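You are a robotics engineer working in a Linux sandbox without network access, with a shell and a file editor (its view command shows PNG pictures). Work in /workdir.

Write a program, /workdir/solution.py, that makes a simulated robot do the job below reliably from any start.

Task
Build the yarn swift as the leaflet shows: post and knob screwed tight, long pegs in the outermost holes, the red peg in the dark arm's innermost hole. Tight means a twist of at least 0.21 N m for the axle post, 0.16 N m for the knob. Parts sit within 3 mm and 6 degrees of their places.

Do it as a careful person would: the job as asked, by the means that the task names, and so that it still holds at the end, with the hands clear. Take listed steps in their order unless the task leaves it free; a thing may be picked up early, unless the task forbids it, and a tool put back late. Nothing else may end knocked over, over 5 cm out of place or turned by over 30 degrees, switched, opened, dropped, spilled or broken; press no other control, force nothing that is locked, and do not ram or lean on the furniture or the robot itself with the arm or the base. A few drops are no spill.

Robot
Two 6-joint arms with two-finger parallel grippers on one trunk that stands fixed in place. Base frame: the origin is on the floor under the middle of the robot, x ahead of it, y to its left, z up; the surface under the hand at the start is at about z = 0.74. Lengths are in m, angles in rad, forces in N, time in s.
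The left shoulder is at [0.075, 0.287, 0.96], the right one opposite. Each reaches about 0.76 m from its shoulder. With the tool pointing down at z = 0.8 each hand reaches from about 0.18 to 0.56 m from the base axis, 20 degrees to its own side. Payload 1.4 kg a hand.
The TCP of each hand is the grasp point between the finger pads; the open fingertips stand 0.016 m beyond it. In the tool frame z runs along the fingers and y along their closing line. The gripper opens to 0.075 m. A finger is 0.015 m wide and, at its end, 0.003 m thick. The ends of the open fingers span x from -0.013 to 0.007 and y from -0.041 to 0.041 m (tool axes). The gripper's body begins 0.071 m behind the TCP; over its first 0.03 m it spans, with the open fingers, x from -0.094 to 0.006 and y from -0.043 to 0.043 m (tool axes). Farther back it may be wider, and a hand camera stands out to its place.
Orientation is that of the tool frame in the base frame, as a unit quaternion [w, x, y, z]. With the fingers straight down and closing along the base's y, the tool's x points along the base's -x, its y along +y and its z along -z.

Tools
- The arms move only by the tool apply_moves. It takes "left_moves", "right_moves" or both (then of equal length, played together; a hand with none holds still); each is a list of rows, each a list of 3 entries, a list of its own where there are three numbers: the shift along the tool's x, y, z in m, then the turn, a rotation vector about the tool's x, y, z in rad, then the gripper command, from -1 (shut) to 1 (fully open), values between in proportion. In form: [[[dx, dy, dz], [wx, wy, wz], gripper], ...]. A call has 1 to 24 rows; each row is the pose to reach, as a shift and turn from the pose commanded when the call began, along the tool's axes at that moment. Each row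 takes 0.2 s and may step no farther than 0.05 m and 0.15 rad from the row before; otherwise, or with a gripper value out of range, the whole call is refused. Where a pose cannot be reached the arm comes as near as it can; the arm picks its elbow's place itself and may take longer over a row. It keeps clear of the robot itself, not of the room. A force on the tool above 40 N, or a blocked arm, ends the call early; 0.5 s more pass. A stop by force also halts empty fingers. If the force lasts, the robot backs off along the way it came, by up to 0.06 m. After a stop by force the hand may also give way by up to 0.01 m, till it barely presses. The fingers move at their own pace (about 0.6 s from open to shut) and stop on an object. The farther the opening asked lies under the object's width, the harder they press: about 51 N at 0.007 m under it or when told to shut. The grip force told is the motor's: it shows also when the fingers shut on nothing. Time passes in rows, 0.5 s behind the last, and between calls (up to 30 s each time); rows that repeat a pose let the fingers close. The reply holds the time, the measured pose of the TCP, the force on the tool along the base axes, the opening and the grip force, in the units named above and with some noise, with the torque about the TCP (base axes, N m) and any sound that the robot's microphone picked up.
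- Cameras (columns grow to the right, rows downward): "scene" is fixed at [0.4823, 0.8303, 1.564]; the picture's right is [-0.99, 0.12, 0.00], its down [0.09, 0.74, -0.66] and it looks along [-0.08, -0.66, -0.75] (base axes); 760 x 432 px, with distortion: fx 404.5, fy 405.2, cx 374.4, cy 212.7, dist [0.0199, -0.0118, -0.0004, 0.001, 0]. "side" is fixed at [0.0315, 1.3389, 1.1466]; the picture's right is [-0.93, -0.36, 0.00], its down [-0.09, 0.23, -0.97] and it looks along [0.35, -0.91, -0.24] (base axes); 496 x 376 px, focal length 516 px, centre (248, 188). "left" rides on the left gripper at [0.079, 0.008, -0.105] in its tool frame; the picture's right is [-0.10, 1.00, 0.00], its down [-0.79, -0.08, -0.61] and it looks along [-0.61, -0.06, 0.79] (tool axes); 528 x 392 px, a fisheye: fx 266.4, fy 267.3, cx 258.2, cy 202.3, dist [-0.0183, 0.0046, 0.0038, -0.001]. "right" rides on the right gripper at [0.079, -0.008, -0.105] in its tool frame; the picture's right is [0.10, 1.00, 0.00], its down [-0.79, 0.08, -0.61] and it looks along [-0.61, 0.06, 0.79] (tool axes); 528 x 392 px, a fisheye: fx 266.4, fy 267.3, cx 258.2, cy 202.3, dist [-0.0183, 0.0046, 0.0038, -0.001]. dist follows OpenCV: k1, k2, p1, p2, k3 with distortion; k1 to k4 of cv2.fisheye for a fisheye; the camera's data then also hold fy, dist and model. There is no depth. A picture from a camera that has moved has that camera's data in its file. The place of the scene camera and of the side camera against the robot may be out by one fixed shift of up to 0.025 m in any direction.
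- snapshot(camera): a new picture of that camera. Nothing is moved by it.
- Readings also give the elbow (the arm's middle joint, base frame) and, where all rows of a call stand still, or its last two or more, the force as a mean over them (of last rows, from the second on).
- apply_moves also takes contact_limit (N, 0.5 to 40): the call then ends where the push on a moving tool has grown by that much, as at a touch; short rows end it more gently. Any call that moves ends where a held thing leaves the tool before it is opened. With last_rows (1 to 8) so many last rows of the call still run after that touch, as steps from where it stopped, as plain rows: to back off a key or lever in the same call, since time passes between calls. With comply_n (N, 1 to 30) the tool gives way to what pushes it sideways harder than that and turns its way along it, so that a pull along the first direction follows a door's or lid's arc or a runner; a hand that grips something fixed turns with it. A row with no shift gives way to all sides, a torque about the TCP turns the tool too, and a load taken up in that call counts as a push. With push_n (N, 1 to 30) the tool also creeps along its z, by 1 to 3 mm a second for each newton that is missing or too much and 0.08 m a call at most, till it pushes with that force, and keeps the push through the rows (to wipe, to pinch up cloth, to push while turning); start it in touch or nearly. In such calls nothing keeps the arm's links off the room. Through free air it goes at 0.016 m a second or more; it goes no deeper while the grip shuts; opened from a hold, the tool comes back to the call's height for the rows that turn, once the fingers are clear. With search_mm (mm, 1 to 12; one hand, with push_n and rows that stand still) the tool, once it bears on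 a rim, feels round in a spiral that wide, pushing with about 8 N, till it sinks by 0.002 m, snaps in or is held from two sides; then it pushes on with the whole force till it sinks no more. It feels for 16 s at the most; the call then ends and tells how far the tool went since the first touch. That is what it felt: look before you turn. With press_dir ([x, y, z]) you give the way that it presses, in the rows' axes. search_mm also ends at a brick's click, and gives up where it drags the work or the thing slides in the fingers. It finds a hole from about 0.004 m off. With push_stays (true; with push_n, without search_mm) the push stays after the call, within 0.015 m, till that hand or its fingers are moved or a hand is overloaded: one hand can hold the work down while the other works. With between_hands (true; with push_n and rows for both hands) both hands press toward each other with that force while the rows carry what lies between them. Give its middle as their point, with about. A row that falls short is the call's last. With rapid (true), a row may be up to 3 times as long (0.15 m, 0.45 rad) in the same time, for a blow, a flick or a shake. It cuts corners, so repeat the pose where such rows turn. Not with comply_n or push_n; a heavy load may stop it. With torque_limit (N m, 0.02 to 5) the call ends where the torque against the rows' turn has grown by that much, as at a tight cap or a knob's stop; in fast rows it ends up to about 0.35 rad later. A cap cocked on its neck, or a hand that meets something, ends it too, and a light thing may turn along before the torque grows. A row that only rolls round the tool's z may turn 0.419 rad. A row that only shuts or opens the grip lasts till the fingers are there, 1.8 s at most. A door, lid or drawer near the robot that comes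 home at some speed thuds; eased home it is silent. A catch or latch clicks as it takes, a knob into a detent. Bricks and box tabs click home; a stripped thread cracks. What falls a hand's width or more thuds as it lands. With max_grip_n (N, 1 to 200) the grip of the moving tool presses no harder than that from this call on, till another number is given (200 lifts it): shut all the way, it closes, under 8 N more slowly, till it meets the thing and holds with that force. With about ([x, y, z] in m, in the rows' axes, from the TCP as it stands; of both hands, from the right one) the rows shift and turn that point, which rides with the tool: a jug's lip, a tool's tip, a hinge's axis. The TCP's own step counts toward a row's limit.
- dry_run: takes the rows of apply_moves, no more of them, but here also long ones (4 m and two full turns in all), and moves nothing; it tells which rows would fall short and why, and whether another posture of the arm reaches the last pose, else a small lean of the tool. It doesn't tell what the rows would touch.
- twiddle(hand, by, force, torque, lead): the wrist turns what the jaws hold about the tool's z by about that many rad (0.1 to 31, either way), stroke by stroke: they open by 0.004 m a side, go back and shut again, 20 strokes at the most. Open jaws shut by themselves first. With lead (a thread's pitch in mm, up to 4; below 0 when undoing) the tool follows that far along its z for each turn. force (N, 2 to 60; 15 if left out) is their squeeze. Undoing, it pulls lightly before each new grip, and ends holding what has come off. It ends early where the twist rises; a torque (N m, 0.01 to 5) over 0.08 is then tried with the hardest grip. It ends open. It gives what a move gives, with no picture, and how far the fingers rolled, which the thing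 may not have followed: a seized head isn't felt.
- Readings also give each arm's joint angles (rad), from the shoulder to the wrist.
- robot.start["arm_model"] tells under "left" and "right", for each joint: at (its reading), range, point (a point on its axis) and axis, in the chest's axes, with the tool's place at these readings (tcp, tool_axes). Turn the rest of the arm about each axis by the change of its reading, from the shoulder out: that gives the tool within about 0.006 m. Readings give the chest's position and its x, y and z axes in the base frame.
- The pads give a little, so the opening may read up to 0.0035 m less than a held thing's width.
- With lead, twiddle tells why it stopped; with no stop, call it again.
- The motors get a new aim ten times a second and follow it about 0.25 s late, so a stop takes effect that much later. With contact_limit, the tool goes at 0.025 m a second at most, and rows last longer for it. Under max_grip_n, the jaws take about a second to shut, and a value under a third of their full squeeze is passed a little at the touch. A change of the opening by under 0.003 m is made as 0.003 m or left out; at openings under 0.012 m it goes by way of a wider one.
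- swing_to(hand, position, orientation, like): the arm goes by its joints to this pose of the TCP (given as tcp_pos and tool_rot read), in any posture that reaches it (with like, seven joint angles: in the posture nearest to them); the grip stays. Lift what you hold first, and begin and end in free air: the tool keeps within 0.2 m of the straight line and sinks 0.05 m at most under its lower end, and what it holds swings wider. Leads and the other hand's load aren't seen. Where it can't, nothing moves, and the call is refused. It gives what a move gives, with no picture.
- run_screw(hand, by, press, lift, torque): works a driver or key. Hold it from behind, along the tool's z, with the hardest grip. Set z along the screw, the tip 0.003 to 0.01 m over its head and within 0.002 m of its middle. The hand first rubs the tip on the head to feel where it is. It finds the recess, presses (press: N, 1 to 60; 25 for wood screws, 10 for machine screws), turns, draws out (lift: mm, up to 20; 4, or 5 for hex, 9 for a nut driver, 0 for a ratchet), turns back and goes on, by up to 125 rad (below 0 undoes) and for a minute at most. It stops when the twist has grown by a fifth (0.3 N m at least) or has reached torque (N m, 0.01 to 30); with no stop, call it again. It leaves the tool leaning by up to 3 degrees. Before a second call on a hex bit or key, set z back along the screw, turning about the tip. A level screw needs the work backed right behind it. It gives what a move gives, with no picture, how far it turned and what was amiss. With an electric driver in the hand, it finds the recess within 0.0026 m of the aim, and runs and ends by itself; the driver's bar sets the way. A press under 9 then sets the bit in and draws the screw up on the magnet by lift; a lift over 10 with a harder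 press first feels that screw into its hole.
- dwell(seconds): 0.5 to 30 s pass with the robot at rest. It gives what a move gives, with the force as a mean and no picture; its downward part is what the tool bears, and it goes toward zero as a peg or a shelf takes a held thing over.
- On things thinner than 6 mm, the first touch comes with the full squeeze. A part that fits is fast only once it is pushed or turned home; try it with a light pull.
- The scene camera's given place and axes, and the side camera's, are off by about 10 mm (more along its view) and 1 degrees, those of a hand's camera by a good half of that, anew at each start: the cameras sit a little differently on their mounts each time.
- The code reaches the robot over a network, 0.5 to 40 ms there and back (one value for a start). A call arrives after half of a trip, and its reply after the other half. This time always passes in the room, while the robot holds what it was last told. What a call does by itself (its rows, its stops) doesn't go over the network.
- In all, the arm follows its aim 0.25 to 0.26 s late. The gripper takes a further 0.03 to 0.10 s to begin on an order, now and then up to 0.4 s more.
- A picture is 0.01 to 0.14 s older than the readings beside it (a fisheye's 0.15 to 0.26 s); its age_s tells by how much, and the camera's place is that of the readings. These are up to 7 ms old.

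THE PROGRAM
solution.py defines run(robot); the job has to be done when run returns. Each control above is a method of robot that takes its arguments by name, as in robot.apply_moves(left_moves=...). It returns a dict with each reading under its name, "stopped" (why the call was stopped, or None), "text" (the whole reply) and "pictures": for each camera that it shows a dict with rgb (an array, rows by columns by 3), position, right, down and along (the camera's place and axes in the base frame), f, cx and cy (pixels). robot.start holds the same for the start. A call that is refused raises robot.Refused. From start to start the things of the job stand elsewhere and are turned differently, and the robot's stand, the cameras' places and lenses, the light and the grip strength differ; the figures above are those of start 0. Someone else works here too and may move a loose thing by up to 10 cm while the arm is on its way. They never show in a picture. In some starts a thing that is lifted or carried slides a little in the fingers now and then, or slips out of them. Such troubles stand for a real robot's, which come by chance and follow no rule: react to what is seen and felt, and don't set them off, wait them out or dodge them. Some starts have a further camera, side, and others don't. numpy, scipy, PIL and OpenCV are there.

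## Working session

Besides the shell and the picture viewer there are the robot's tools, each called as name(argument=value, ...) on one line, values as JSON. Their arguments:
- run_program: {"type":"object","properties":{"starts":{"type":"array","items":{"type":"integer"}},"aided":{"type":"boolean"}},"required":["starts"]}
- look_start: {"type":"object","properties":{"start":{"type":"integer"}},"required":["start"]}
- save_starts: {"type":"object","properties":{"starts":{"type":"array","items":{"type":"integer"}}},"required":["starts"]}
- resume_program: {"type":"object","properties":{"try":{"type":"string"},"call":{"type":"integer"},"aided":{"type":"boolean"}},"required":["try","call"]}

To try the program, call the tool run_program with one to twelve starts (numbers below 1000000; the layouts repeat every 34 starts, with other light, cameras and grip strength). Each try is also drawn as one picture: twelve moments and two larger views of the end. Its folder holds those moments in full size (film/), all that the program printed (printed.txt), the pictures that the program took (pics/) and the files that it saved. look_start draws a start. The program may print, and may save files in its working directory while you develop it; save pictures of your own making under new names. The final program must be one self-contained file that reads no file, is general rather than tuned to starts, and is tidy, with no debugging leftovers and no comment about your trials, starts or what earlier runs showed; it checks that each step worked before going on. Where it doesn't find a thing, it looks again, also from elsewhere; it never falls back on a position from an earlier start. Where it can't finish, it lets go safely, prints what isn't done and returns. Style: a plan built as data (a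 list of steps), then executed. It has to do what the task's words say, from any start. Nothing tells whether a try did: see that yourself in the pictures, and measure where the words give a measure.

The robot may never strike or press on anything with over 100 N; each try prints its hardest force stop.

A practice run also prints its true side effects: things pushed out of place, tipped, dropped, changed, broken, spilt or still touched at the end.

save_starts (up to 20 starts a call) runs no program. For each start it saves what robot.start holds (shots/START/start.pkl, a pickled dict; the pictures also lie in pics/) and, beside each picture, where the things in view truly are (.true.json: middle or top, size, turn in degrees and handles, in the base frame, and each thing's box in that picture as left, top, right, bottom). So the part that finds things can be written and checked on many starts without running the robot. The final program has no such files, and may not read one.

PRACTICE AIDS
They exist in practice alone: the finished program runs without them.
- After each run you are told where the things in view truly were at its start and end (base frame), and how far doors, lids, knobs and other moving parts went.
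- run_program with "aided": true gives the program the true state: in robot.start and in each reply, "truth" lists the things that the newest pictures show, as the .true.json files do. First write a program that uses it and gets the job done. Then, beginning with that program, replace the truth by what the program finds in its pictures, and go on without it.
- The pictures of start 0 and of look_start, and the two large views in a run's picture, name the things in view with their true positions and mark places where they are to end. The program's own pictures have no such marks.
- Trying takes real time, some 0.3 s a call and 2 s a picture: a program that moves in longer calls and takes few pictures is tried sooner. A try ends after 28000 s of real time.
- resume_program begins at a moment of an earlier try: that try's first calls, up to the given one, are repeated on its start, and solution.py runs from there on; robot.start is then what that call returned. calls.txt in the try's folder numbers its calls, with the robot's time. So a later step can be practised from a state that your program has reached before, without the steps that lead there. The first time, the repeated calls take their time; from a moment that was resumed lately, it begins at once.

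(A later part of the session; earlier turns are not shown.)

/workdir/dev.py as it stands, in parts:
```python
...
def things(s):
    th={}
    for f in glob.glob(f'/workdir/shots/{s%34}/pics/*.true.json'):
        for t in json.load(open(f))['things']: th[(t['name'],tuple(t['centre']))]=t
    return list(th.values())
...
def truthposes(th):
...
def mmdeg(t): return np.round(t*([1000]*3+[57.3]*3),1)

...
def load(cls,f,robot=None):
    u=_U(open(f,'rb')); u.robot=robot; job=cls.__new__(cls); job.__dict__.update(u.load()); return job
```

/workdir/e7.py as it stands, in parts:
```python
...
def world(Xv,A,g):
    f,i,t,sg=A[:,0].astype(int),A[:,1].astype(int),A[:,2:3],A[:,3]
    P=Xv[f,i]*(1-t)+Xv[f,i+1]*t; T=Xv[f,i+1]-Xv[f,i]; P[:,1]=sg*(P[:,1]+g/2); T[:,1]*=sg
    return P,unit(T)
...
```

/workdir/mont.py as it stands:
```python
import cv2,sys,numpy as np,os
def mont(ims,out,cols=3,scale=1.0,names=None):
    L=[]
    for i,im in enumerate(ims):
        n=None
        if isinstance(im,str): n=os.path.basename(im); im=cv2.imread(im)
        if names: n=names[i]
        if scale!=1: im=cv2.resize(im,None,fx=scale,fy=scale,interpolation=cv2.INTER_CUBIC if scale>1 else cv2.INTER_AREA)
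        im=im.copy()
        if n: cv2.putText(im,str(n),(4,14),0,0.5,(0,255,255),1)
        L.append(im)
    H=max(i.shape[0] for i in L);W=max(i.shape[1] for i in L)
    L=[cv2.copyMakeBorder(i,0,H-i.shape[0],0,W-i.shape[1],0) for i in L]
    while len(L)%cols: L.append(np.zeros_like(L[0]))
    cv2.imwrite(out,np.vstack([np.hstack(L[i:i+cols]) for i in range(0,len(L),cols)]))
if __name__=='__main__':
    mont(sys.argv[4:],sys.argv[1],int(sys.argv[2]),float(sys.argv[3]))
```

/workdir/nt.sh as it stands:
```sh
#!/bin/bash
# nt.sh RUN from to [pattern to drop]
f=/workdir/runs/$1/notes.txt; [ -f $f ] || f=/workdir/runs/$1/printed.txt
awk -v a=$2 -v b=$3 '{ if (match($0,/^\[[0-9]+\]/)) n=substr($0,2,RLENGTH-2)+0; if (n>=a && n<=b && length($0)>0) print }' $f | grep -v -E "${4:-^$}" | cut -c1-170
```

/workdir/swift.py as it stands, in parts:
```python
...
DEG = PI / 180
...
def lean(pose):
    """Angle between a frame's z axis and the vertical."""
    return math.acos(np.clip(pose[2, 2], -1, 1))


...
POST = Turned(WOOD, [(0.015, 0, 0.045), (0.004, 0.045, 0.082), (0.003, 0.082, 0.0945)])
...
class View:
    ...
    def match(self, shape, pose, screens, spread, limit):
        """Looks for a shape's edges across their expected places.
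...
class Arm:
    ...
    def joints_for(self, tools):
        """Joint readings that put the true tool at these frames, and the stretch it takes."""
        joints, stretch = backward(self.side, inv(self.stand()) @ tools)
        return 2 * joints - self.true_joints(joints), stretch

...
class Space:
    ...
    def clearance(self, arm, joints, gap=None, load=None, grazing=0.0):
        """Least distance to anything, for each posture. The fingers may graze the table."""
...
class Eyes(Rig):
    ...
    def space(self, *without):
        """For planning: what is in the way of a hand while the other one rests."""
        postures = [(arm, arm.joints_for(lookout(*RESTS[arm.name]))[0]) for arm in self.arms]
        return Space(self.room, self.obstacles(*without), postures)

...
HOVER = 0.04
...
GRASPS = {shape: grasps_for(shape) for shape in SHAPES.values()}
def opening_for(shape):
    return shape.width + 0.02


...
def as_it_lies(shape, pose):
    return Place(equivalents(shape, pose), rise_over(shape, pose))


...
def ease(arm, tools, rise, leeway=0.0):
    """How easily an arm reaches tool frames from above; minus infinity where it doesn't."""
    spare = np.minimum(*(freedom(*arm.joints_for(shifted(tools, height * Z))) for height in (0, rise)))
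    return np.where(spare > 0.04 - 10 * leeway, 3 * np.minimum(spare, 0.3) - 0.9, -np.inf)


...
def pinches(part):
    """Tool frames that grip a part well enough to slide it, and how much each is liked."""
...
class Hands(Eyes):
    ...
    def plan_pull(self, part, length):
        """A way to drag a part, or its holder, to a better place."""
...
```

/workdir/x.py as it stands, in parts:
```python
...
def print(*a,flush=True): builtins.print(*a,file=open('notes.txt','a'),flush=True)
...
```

View /workdir/v/a.png

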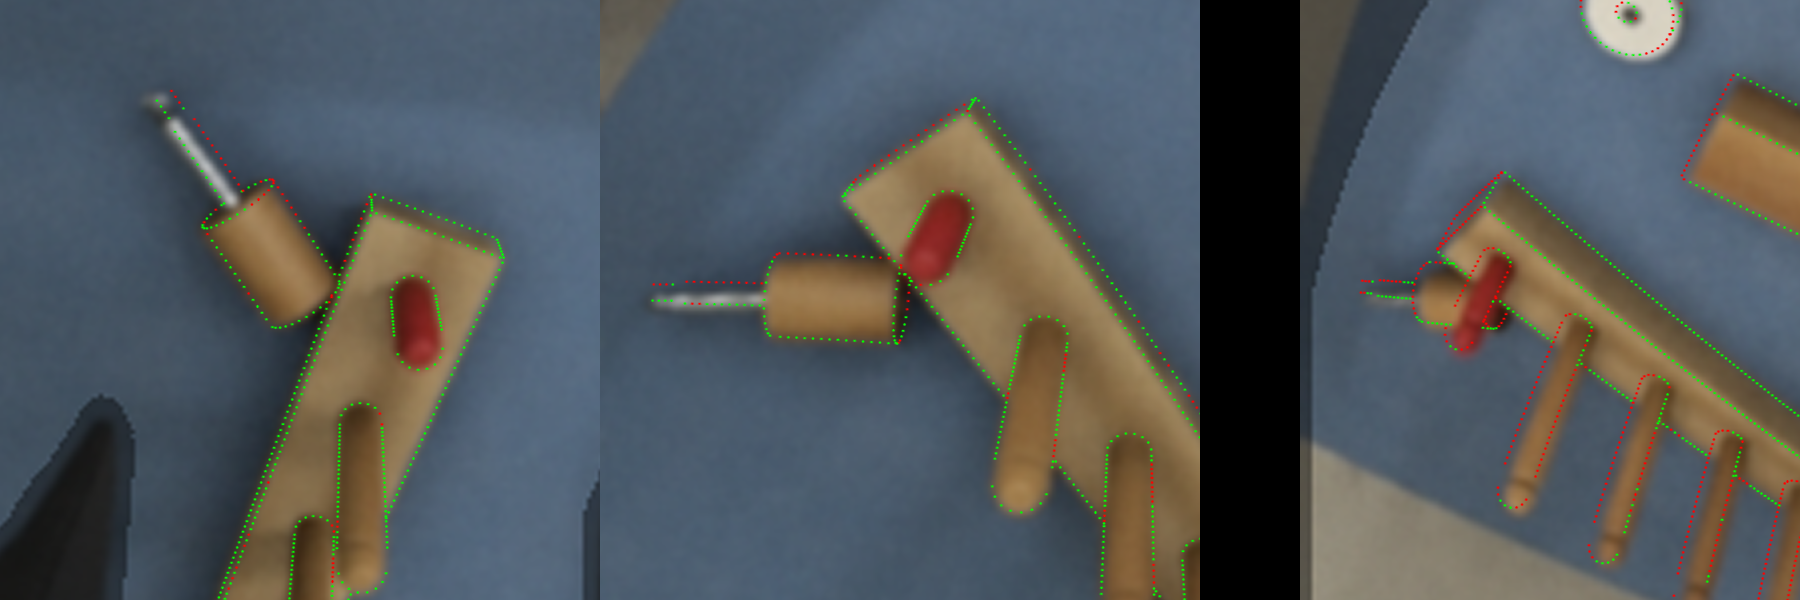

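```bash
cd /workdir; export OMP_NUM_THREADS=1; cat > q.py <<'E'
from fake import *
j=load(Builder,'runs/027_start2/s5.pkl')
p=j.parts['post']; arm=j.world.arms['right']
tools,sc=pinches(p); space=j.space(p)
print('lean',[round(lean(t)/DEG) for t in tools]); print('z',tools[:,2,3])
print('ease',ease(arm,tools,HOVER))
q=arm.joints_for(tools)[0]
print('clear',space.clearance(arm,q,opening_for(p.shape),grazing=.015))
print('clear gap .02',space.clearance(arm,q,.02,grazing=.015))
g,m=GRASPS[POST]; pl=as_it_lies(POST,p.pose); T=(pl.poses[:,None]@g).reshape(-1,4,4)
print('ease',ease(arm,T,HOVER)); q=arm.joints_for(T)[0]
for gap in (.05,.044,.04): print(gap,space.clearance(arm,q,gap,grazing=.015))
print(j.plan_pull(p,.09))
import swift
b=j.best_pull
j.best_pull=lambda r,pt,sh:(print(sh),b(r,pt,sh))[1]
j.plan_pull(p,.09)
E
python3 q.py; sed -n 1,107p src/b_arm.py | grep -n -A22 'FINGER_BALLS ='
```

```text
lean [129, 130, 132, 135, 150, 180, 51, 50, 48, 45, 30, 0]
z [0.765 0.765 0.765 0.766 0.767 0.767 0.745 0.745 0.745 0.744 0.743 0.743]
ease [-inf -inf -inf -inf -inf -inf -inf -inf -inf -inf -inf -inf]
clear [-0.039 -0.038 -0.036 -0.033 -0.043 -0.003 -0.252 -0.254 -0.257 -0.261 -0.279 -0.282]
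clear gap .02 [-0.039 -0.038 -0.036 -0.033 -0.043 -0.003 -0.252 -0.254 -0.257 -0.261 -0.279 -0.282]
ease [-0.    -0.    -0.273   -inf   -inf   -inf   -inf   -inf   -inf   -inf   -inf   -inf   -inf   -inf   -inf   -inf   -inf   -inf   -inf   -inf   -inf   -inf   -inf   -inf   -inf   -inf   -inf   -inf   -inf   -inf   -inf
   -inf   -inf   -inf]
0.05 [-0.021 -0.03  -0.017 -0.004  0.002 -0.003 -0.023 -0.061 -0.096 -0.125 -0.15  -0.193 -0.229 -0.258 -0.276 -0.28  -0.255 -0.206 -0.243 -0.273 -0.28  -0.27  -0.248 -0.216 -0.173 -0.105 -0.06  -0.05  -0.046 -0.026 -0.005
 -0.004 -0.009 -0.017]
0.044 [-0.021 -0.03  -0.017 -0.003  0.002 -0.003 -0.023 -0.061 -0.096 -0.125 -0.15  -0.193 -0.229 -0.258 -0.276 -0.28  -0.255 -0.206 -0.243 -0.273 -0.28  -0.27  -0.248 -0.216 -0.173 -0.105 -0.06  -0.05  -0.046 -0.026 -0.005
 -0.004 -0.009 -0.017]
0.04 [-0.021 -0.03  -0.017 -0.002  0.002 -0.003 -0.023 -0.061 -0.096 -0.125 -0.15  -0.193 -0.229 -0.258 -0.276 -0.28  -0.255 -0.206 -0.243 -0.273 -0.28  -0.27  -0.248 -0.216 -0.173 -0.105 -0.06  -0.05  -0.046 -0.026 -0.005
 -0.004 -0.009 -0.017]
None
[ 0.078 -0.045  0.   ]
26:FINGER_BALLS = MM * np.array(
27-    [(x, y, z, r) for xs, y, z, r in [
28-        ((-2, 4), 1.5, 13.5, 3), ((-10, 2), 2.5, 4, 4), ((-20, -9, 2), 3, -8, 5),
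29-        ((-34, -17, -1), 6, -25, 7), ((-48, -26, -4), 10, -42, 10),
30-        ((-63, -35, -7), 13, -60, 13)] for x in xs])
31-BODY_BALLS = MM * np.array(
32-    [(x, y, -87, 18) for x in (-78, -44, -10) for y in (-28, 0, 28)]
33-    + [(-44, 0, -125, 40), (-44, 0, -166, 40), (-85, 0, -166, 35),
34-       (15, 0, -125, 18), (50, 0, -125, 18), (88, 0, -117, 23)])
35-# Balls along the links: from which joint, how far toward the next, radius.
36-LINK_BALLS = [(3, 0, 0.045), (2, 0.75, 0.04), (2, 0.5, 0.045), (2, 0.25, 0.05), (2, 0, 0.05),
37-              (1, 0.7, 0.045), (1, 0.35, 0.045), (1, 0, 0.055), (0, 0, 0.055)]
38-# Masses of the links, placed in the same way.
39-LINK_MASSES = [(1, 0.49, 1.2), (2, 0.49, 1.0), (3, 0.3, 0.45), (4, 0, 0.4)]
40-
41-
42-def forward(side, joints):
43-    """Tool frames, and points and directions of the six joints' axes, for joint angles."""
44-    slew, shoulder, elbow, pitch, yaw, roll = np.moveaxis(joints, -1, 0)
45-    plane = spins(2, -side * slew)
46-    out = plane[..., 0]
47-
48-    def link(length, angle):
```

```bash
cd /workdir; cat t7.py | head -40; cat ed.py; sed -n 110,147p src/g_space.py
```

```text
from dev import *
from lay import px
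def fake(s):
    """a world built from the truth"""
    w=World(SHAPES); TP=truthposes(things(s)); room=Room(); x,y=GRID[...,0],GRID[...,1]
    for n,T in TP.items(): w.put(w.parts[n],None,T,spread(1,1))
    for n in IN_HOLDER: w.attach(w.parts[n],w.parts['holder'])
    room.table=(x>0.19)&(x<0.9)&(y>-.5)&(y<.8)
    for t in things(s):
        if t['name']=='leaflet': room.table&=distance_to(apply(inv(frame(t['centre'],spins(2,np.radians(t['yaw'])))),GRID),np.array([0,0,0,.21,.097,1,0]))>0; room.table&=~((x>t['centre'][0])&(abs(y-t['centre'][1])<.2))
    room.map_edges(w.known())
    for a in w.arms.values(): w.move_arm(a,backward(a.side,lookout(*RESTS[a.name]))[0])
    return w,room
def paint(im,shape,T,col,fill=True):
    P=cv2.convexHull(np.array([px(*p[:2]) for p in apply(T,shape.edges[:,0])])); cv2.fillPoly(im,[P],col) if fill else cv2.polylines(im,[P],True,col)
COL={'base':(0,0,255),'foot':(0,160,255),'dark arm':(20,40,90),'light arm':(120,200,220),'holder':(0,150,0),'post':(255,0,255),'knob':(0,0,0),'washer 1':(255,160,0),'washer 2':(255,160,0)}
def plot(w,room,site,tag):
    im=np.full((300,420,3),200,np.uint8)
    for p in GRID[room.inland>0]: cv2.circle(im,px(*p[:2]),1,(255,255,255),-1)
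    cv2.line(im,px(.16,.45),px(.16,-.45),(0,0,0),1)
    for n,c in COL.items(): paint(im,SHAPES[n],w.parts[n].pose,c)
    for n in ('base','foot','dark arm','light arm'): paint(im,SHAPES[n],site@in_swift(n),COL[n],False)
    cv2.putText(im,tag,(5,20),0,.5,(0,0,0),1); return im
if __name__=='__main__':
    ims=[]
    for s in range(34):
        w,room=fake(s); t=time.time(); site=choose_site(w,room)
        ims.append(plot(w,room,site,f'{s} '+','.join(n for n in SEATS if hinders(n,w.parts[n].pose,site)<.015)))
    print(time.time()-t); mont(ims,'v/a.png',6,.75)
def sub(f,a,b,n=1):
    p='/workdir/src/'+f; s=open(p).read(); assert s.count(a)==n,(f,s.count(a),a); open(p,'w').write(s.replace(a,b))
def between(f,a,b,new):
    """replaces from the start of a up to (not including) b"""
    p='/workdir/src/'+f; s=open(p).read(); assert s.count(a)==1,(f,s.count(a),a); i=s.index(a); j=s.index(b,i+1) if b else len(s); open(p,'w').write(s[:i]+new+s[j:])
    """Postures from the present one to the goal: straight, over the top, or by a detour."""
    ends = np.array([arm.joints, goal])
    at_ends = space.clearance(arm, ends, gap, load) - 2 * MM

    def raised(heights):
        joints = arm.joints_for(shifted(arm.tool_at(ends), np.outer(heights, Z)))[0]
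        return np.clip(joints, LOWEST + [0.03, 0.03, 0.5, 0.03, 0.03, 0.03], HIGHEST - 0.03)

    def detour(scatter):
        tops = raised(random.uniform(0, 0.16, 2))
        middle = tops[0] + random.uniform(0, 1, 6) * (tops[1] - tops[0])
        middle += random.normal(0, scatter, 6) * [1, 0.7, 0.7, 0.3, 0.2, 2]
        return np.array([ends[0], tops[0], np.clip(middle, LOWEST + 0.03, HIGHEST - 0.03), tops[1], ends[1]])

    def routes():
        yield ends
        for height in (0.03, 0.06, 0.1, 0.14):
            yield np.insert(ends, 1, raised([height, height]), 0)
        yield from sorted(map(detour, np.linspace(0.1, 0.6, 200)),
                          key=lambda route: norm(np.diff(route, axis=0) * JOINT_REACH).sum())

    best = (-np.inf, None)
    for route in routes():
        path = through(route)
        gone = np.r_[0, np.cumsum(norm(np.diff(path, axis=0) * JOINT_REACH))]
        margin = np.minimum(at_ends[0] + 0.15 * gone, at_ends[1] + 0.15 * (gone[-1] - gone))
        margin = np.minimum(margin, TRANSIT_MARGIN)
        spare = (space.clearance(arm, path[::3], gap, load) - margin[::3]).min()
        if spare > best[0] and path[:, 2].max() < max(2.5, ends[:, 2].max() + 0.01):
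            clearance = space.clearance(arm, path, gap, load)
            spare = (clearance - margin).min()
            if spare >= 0:
                return path
            if spare > best[0] and clearance.min() > min(0.008, at_ends.min()):
                best = spare, path
    if best[1] is None:
        raise Trouble(f"no free way for the {arm.name} arm")
    return best[1]
```

```bash
cd /workdir; export OMP_NUM_THREADS=1; cat > q.py <<'E'
from dev import *
for r in sorted(glob.glob('runs/027_start*')):
    j=load(Builder,r+'/s1.pkl'); s=int(r.split('start')[1]); L=pickle.load(open(r+'/log.pkl','rb')); T=truthposes(L[0][2]['truth']+[t for t in things(s) if t['name'] not in [u['name'] for u in L[0][2]['truth']]])
    print(s,[ (n,np.round((j.parts[n].pose-T[n])[:2,3]*1000)) for n in ('base','holder','foot') if n in T and j.parts[n].state is not None],[mmdeg(a.state[0])[:3] for a in j.arms])
E
python3 q.py
```

```text
14 [('base', array([-14.,  -1.])), ('holder', array([-14.,  -1.])), ('foot', array([-14.,  -1.]))] [array([-3.9,  5.1, -1.5]), array([ 3.9, -5.1, -2. ])]
16 [('base', array([-7., -3.])), ('holder', array([-9., -3.])), ('foot', array([-8., -2.]))] [array([-11.2,  -0.4,   3.7]), array([11.2,  0.4, -3. ])]
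2 [('base', array([-10.,  -9.])), ('holder', array([-17.,  -8.])), ('foot', array([-14., -10.]))] [array([ 3.5,  4. , -0.4]), array([-3.5, -4. , -3.3])]
21 [('base', array([ 1., -3.])), ('holder', array([-1., -4.])), ('foot', array([ 1., -5.]))] [array([-9.3,  4.1,  3.3]), array([ 9.3, -4.1, -1.2])]
24 [('base', array([-7., -4.])), ('holder', array([-10.,  -3.])), ('foot', array([-9., -3.]))] [array([ 0.8,  3.5, -1.4]), array([-0.8, -3.5, -3. ])]
27 [('base', array([ 7., -6.])), ('holder', array([ 3., -5.])), ('foot', array([ 4., -8.]))] [array([-0.1,  3.6,  1. ]), array([ 0.1, -3.6, -1.5])]
28 [('base', array([-13.,   1.])), ('holder', array([-11.,   0.])), ('foot', array([-12.,   0.]))] [array([-2.6, -1.3,  0.4]), array([ 2.6,  1.3, -2.7])]
5 [('base', array([-3.,  1.])), ('holder', array([-3.,  1.])), ('foot', array([-4.,  0.]))] [array([ 2.1,  0.1, -1.7]), array([-2.1, -0.1,  0.4])]
6 [('base', array([-3., -6.])), ('holder', array([-8., -5.])), ('foot', array([-5., -5.]))] [array([-8.2,  4.5,  1.2]), array([ 8.2, -4.5, -3.5])]
9 [('base', array([ 12., -11.])), ('holder', array([ 5., -7.])), ('foot', array([ 7., -7.]))] [array([17. ,  0.2,  1. ]), array([-17. ,  -0.2,  -0.2])]
```

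```bash
cd /workdir; ./nt.sh 027_start9 290 400 | cut -c1-110 | awk 'NR<16 || NR>36' | head -40; python3 - <<'E'
import pickle,numpy as np
L=pickle.load(open('/workdir/runs/027_start9/log.pkl','rb'))
for i in list(range(305,335))+list(range(366,395)):
    n,k,e=L[i]; t={t['name']:t for t in e.get('truth') or []}
    if 'dark arm' in t and 'axle post' in t and n!='snapshot': print(i,np.round((np.array(t['dark arm']['centre'])-t['axle post']['centre'])*1000),t['dark arm']['yaw'],t['dark arm'].get('tilt'),e['left_contact_force'],e['right_contact_force'])
E
```

```text
[291] lower [ 0.4  0.2 29.8 -0.2 -0.1  0.2] [-0.001  0.     0.   ]
[292] lower [-0.1  0.6 19.2 -0.2 -0.1  0.2] [-0.001  0.     0.   ]
[293] lower [ 0.3  0.2  9.4 -0.3 -0.1  0.2] [-0.001  0.     0.   ]
[294] lower [ 0.3  0.2  1.1 -0.3 -0.1  0.2] [-0.001  0.     0.   ]
[295] lower [ 0.4  0.2  0.8 -0.3 -0.1  0.2] [-0.001  0.     0.   ]
[298] seat washer 1 [ 0.2  0.1  0.2 -0.  -0.  -0. ] True [ 0.95 41.15]
MARK s7 call 298
[298] hop dark arm left [-0.003  0.     0.019] 3.142 [0.413 0.171 0.817]
[307]   held dark arm [0. 0. 0. 0. 0. 0.] [ 0.99 76.66]
[309]   held dark arm [ 0.6  0.2 -0.9  0.7  1.   0.3] [ 0.85 72.45]
[312]   held dark arm [ 1.4  0.  -1.2  1.1  0.6  0.2] [ 0.89 70.39]
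[314] lower [ 0.1 -1.8 43.6  0.1 -0.5 -0.4] [0. 0. 0.]
[316]   held dark arm [-0.1  0.1 -0.2 -0.2 -0.6 -0.2] [ 0.83 70.51]
[318] lower [ 0.6 -1.6 44.2  0.3 -0.6 -0.1] [0. 0. 0.]
[320]   held dark arm [ 0.5  0.4 -0.6 -0.7 -0.4 -0.1] [ 0.87 69.86]
[364]   held dark arm [ 0.7  0.  -0.8  0.9  1.6  0.5] [ 0.86 70.2 ]
[366] lower [ 0.2  0.7 45.6 -0.4 -0.2 -0.2] [0.001 0.002 0.   ]
[368]   held dark arm [-0.9 -0.1  0.9 -1.  -1.9 -0.6] [ 0.87 69.85]
[370] lower [-1.  -1.1 45.3  0.2 -0.5 -0.1] [-0.002 -0.001  0.   ]
[372]   held dark arm [-0.   0.1  0.  -0.1  0.2  0.1] [ 0.89 69.82]
[372] TROUBLE put the dark arm on : the dark arm doesn't go in
[374]   held dark arm [-0.8 -0.1  0.9 -0.8 -1.1 -0.4] [ 0.83 70.  ]
[377]   held dark arm [-1.2 -0.2  1.3 -0.8 -0.5 -0.1] [ 0.87 77.04]
[380]   held dark arm [-0.7 -0.5  0.9  0.9  0.2  0.1] [ 0.85 70.97]
[382] lower [-0.7  0.4 37.  -0.4  0.1 -0.1] [0. 0. 0.]
[383] lower [-0.6 -0.6 26.  -0.4  0.2 -0.1] [0. 0. 0.]
[384] lower [-0.3 -0.5 15.8 -0.4  0.1 -0. ] [0. 0. 0.]
[385] lower [-0.6 -0.4  5.8 -0.3  0.2 -0. ] [0. 0. 0.]
[386] lower [ 0.3 -0.6  1.2 -0.4  0.  -0. ] [0. 0. 0.]
[389] seat dark arm [ 0.1 -0.6  0.1 -0.1  0.1  0. ] True [  0.98 168.58]
MARK s8 call 389
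[389] hop light arm left [ 0.032 -0.     0.02 ] 2.88 [0.414 0.171 0.817]
[398]   held light arm [0. 0. 0. 0. 0. 0.] [ 1.   81.46]
305 [-10. 297. -61.] 7.0 0 [-0.7, -0.4, 0.3] [-0.1, 0.4, -0.5]
306 [-13. 296. -32.] 7.0 1 [-0.9, 0.0, -1.7] [-0.1, 0.1, 1.1]
308 [ 1.  2. 79.] 2.0 1 [-2.7, 1.0, -2.1] [-1.1, 1.1, 0.5]
310 [ 0.  2. 64.] 2.0 2 [-1.6, 1.7, -1.8] [0.3, 0.5, -0.8]
311 [ 2.  0. 64.] 2.0 2 [-0.4, 0.2, -1.4] [0.8, -0.8, -0.4]
313 [ 3. -2. 59.] 2.0 3 [1.3, -0.1, 0.1] [-0.1, 0.0, 0.3]
314 [ 2. -2. 57.] 2.0 3 [0.9, 0.2, 3.9] [0.2, 0.3, -0.8]
315 [ 1. -2. 61.] 2.0 3 [0.3, 0.6, -2.1] [0.1, 0.6, -0.5]
317 [ 2. -2. 62.] 2.0 3 [-1.8, 0.2, -0.9] [-0.4, -0.1, -0.1]
318 [ 2. -2. 57.] 2.0 3 [1.4, -0.9, 3.3] [0.2, 0.1, 0.2]
319 [ 3. -2. 63.] 2.0 3 [-0.4, -0.4, -2.2] [0.2, -0.5, -0.9]
321 [ 3. -2. 59.] 2.0 2 [-1.0, 0.2, -1.4] [0.5, -0.2, 0.3]
322 [ 3. -1. 57.] 2.0 2 [0.5, -0.6, 4.5] [0.2, 0.1, 0.1]
323 [ 4. -1. 63.] 2.0 2 [-0.1, 0.3, -1.4] [-0.3, 0.1, 0.2]
325 [ 3.  0. 57.] 2.0 2 [0.3, -0.4, -0.8] [0.3, 0.8, 0.0]
326 [ 3.  0. 57.] 2.0 2 [0.3, -0.2, 2.8] [-0.2, 0.5, 0.7]
327 [ 2. -1. 64.] 2.0 2 [-0.7, 0.8, -2.0] [0.9, -0.2, -0.2]
329 [ 3. -3. 60.] 2.0 2 [-3.9, 2.1, -2.2] [-0.4, -0.6, 0.1]
330 [ 4. -3. 57.] 2.0 2 [1.6, 0.1, 5.0] [0.9, 0.1, 0.3]
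331 [ 3. -3. 61.] 2.0 2 [-0.9, 1.4, -2.6] [0.0, 0.6, 0.2]
333 [ 3. -2. 57.] 2.0 3 [1.0, -0.3, -0.1] [-0.1, 0.0, -0.9]
334 [ 3. -2. 57.] 2.0 3 [1.5, -0.4, 3.7] [0.3, -0.4, 0.8]
366 [ 4. -1. 57.] 2.0 4 [-0.3, -0.4, 5.0] [0.6, 0.4, -0.3]
367 [ 4. -1. 62.] 2.0 4 [-1.7, -0.1, -2.1] [0.7, -0.3, -0.2]
369 [ 2. -2. 60.] 2.0 2 [-1.6, -0.4, -2.3] [0.9, -0.1, 0.1]
370 [ 2. -2. 57.] 2.0 2 [0.7, -1.1, 3.2] [0.5, 0.4, 0.8]
371 [ 2. -2. 63.] 2.0 2 [1.4, -1.5, -1.7] [-0.4, 0.1, -0.3]
373 [  4.  -1. 126.] 2.0 2 [-1.3, -0.6, -2.0] [0.0, 0.1, 0.4]
375 [  4.  -1. 126.] 2.0 2 [-0.3, 0.5, -1.8] [0.9, -0.4, 0.1]
376 [ 3. -1. 82.] 2.0 1 [-2.7, 0.4, -1.3] [0.6, 0.1, 0.7]
378 [ 3.  0. 72.] 2.0 1 [0.2, -1.2, -1.7] [0.5, -0.6, -0.9]
379 [ 1.  0. 64.] 2.0 1 [-0.1, -0.2, -1.1] [0.4, 0.5, -0.5]
381 [ 0.  1. 60.] 1.0 1 [-0.5, 0.4, -0.9] [0.0, -0.1, 0.6]
382 [ 0.  0. 51.] 1.0 0 [0.5, -0.4, -1.0] [0.3, 0.4, 0.3]
383 [ 0. -1. 40.] 1.0 1 [0.5, 0.5, -2.1] [0.0, -0.5, 0.2]
384 [ 0. -1. 30.] 1.0 1 [0.4, 0.0, -1.3] [-0.6, -1.2, -0.3]
385 [ 0. -1. 20.] 1.0 1 [0.3, -0.1, -0.5] [0.4, -0.2, 0.0]
386 [ 0. -1. 16.] 2.0 1 [2.4, -0.6, 3.3] [-0.9, -0.6, -0.5]
387 [ 0. -1. 16.] 1.0 0 [0.5, -0.7, 1.2] [-0.9, -0.3, 0.1]
388 [ 0. -1. 16.] 1.0 0 [0.2, -0.3, -0.8] [0.0, -0.3, -0.1]
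390 [ 0. -1. 16.] 1.0 0 [0.3, 0.0, 0.3] [-0.3, 0.1, -0.8]
392 [ 0. -1. 16.] 1.0 0 [-0.1, -0.6, 0.2] [-0.1, 0.0, 0.0]
394 [ 0. -1. 16.] 1.0 0 [0.5, -0.1, 0.1] [-0.2, 0.0, 0.1]
```

```bash
cd /workdir; export OMP_NUM_THREADS=1; python3 - <<'E'
import cv2
from mont import mont
ims=[]
for k in (307,309,312,380):
    im=cv2.imread(f'/workdir/runs/027_start9/k{k:04d}.jpg'); im=im[0:620,330:760]; cv2.putText(im,str(k),(10,40),0,1.2,(0,255,255),2); ims.append(im)
mont(ims,'v/a.png',4,1.15)
E
```

```text
(no output)
```

View /workdir/v/a.png

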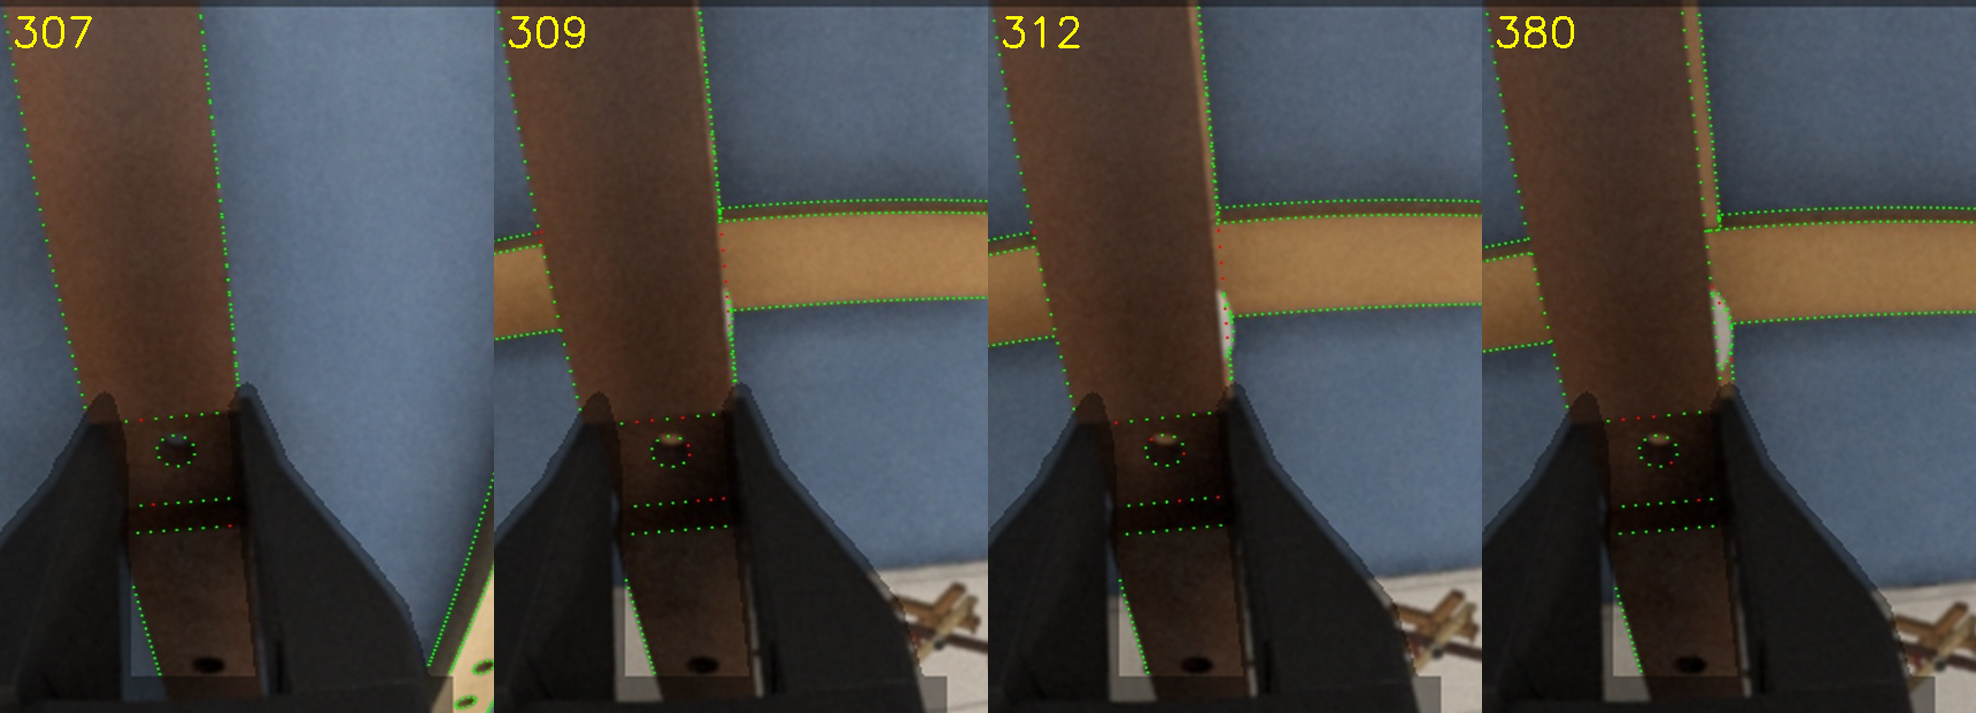

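```bash
cd /workdir; python3 - <<'E'
import re,glob
for r in sorted(glob.glob('/workdir/runs/027_start*')):
    out=[];n=0;name=None;prev=None;lat=0;top=0
    for l in open(r+'/notes.txt'):
        m=re.match(r'\[(\d+)\] (\w+) ?(.*)',l)
        if l.startswith('MARK'):
            if name: out.append(f'{l.split()[1]}:{n}'+(f'({lat:.0f})' if lat>2.5 else '')); 
            n=0;name=None;lat=0
        if re.match(r'\[\d+\]   held',l): 
            if prev in('lower','up'): n+=1
            prev='held'
        elif m:
            prev=m[2]
            if prev in('lower','press'):
                name=1; v=[float(x) for x in re.search(r'\[([^\]]*)\]',m[3])[1].split()]; lat=max(lat,(v[0]**2+v[1]**2)**.5)
    print(r[-8:],*out)
E
```

```text
_start14 s5:2 s6:3 s7:0 s8:0 s9:0 s10:0 s11:0 s12:0(7) s13:0(6) s14:1(6) s15:0(6) s17:0(3)
_start16 s5:5 s6:0 s7:0 s8:3 s9:0 s10:0 s11:0 s12:0(6) s13:3(8) s14:1(11) s15:0(21) s17:0(5)
7_start2 s5:0
_start21 s5:0 s6:6 s7:0 s8:0 s9:3 s10:0 s11:0 s12:0(4) s13:0(4) s14:0(6) s15:1(6) s17:0(6)
_start24 s5:2 s6:0 s7:0 s8:0 s9:0 s10:1 s11:0 s12:0(6) s13:0(8) s14:2(7) s15:0(9) s17:0
_start27 s5:0 s6:3(3) s7:0 s8:0 s9:0 s10:0 s11:0 s12:0(4) s13:0(3) s14:0(9) s15:0(8) s17:0(5)
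_start28 s5:0 s6:1 s7:0 s8:0 s9:3 s10:1 s11:0 s12:0(24) s13:0(21) s14:0(20) s15:0(19) s17:0(4)
7_start5 s5:0
7_start6 s5:2 s6:0 s7:2 s8:0 s9:1 s10:0 s11:0 s12:0(3) s13:1(22) s14:0(7) s15:0(11) s17:0(3)
7_start9 s5:0 s6:0 s7:3 s8:15(3) s9:0 s10:2 s11:0 s12:0(6) s13:0(11) s14:0(9) s15:3(6) s17:0(3)
```

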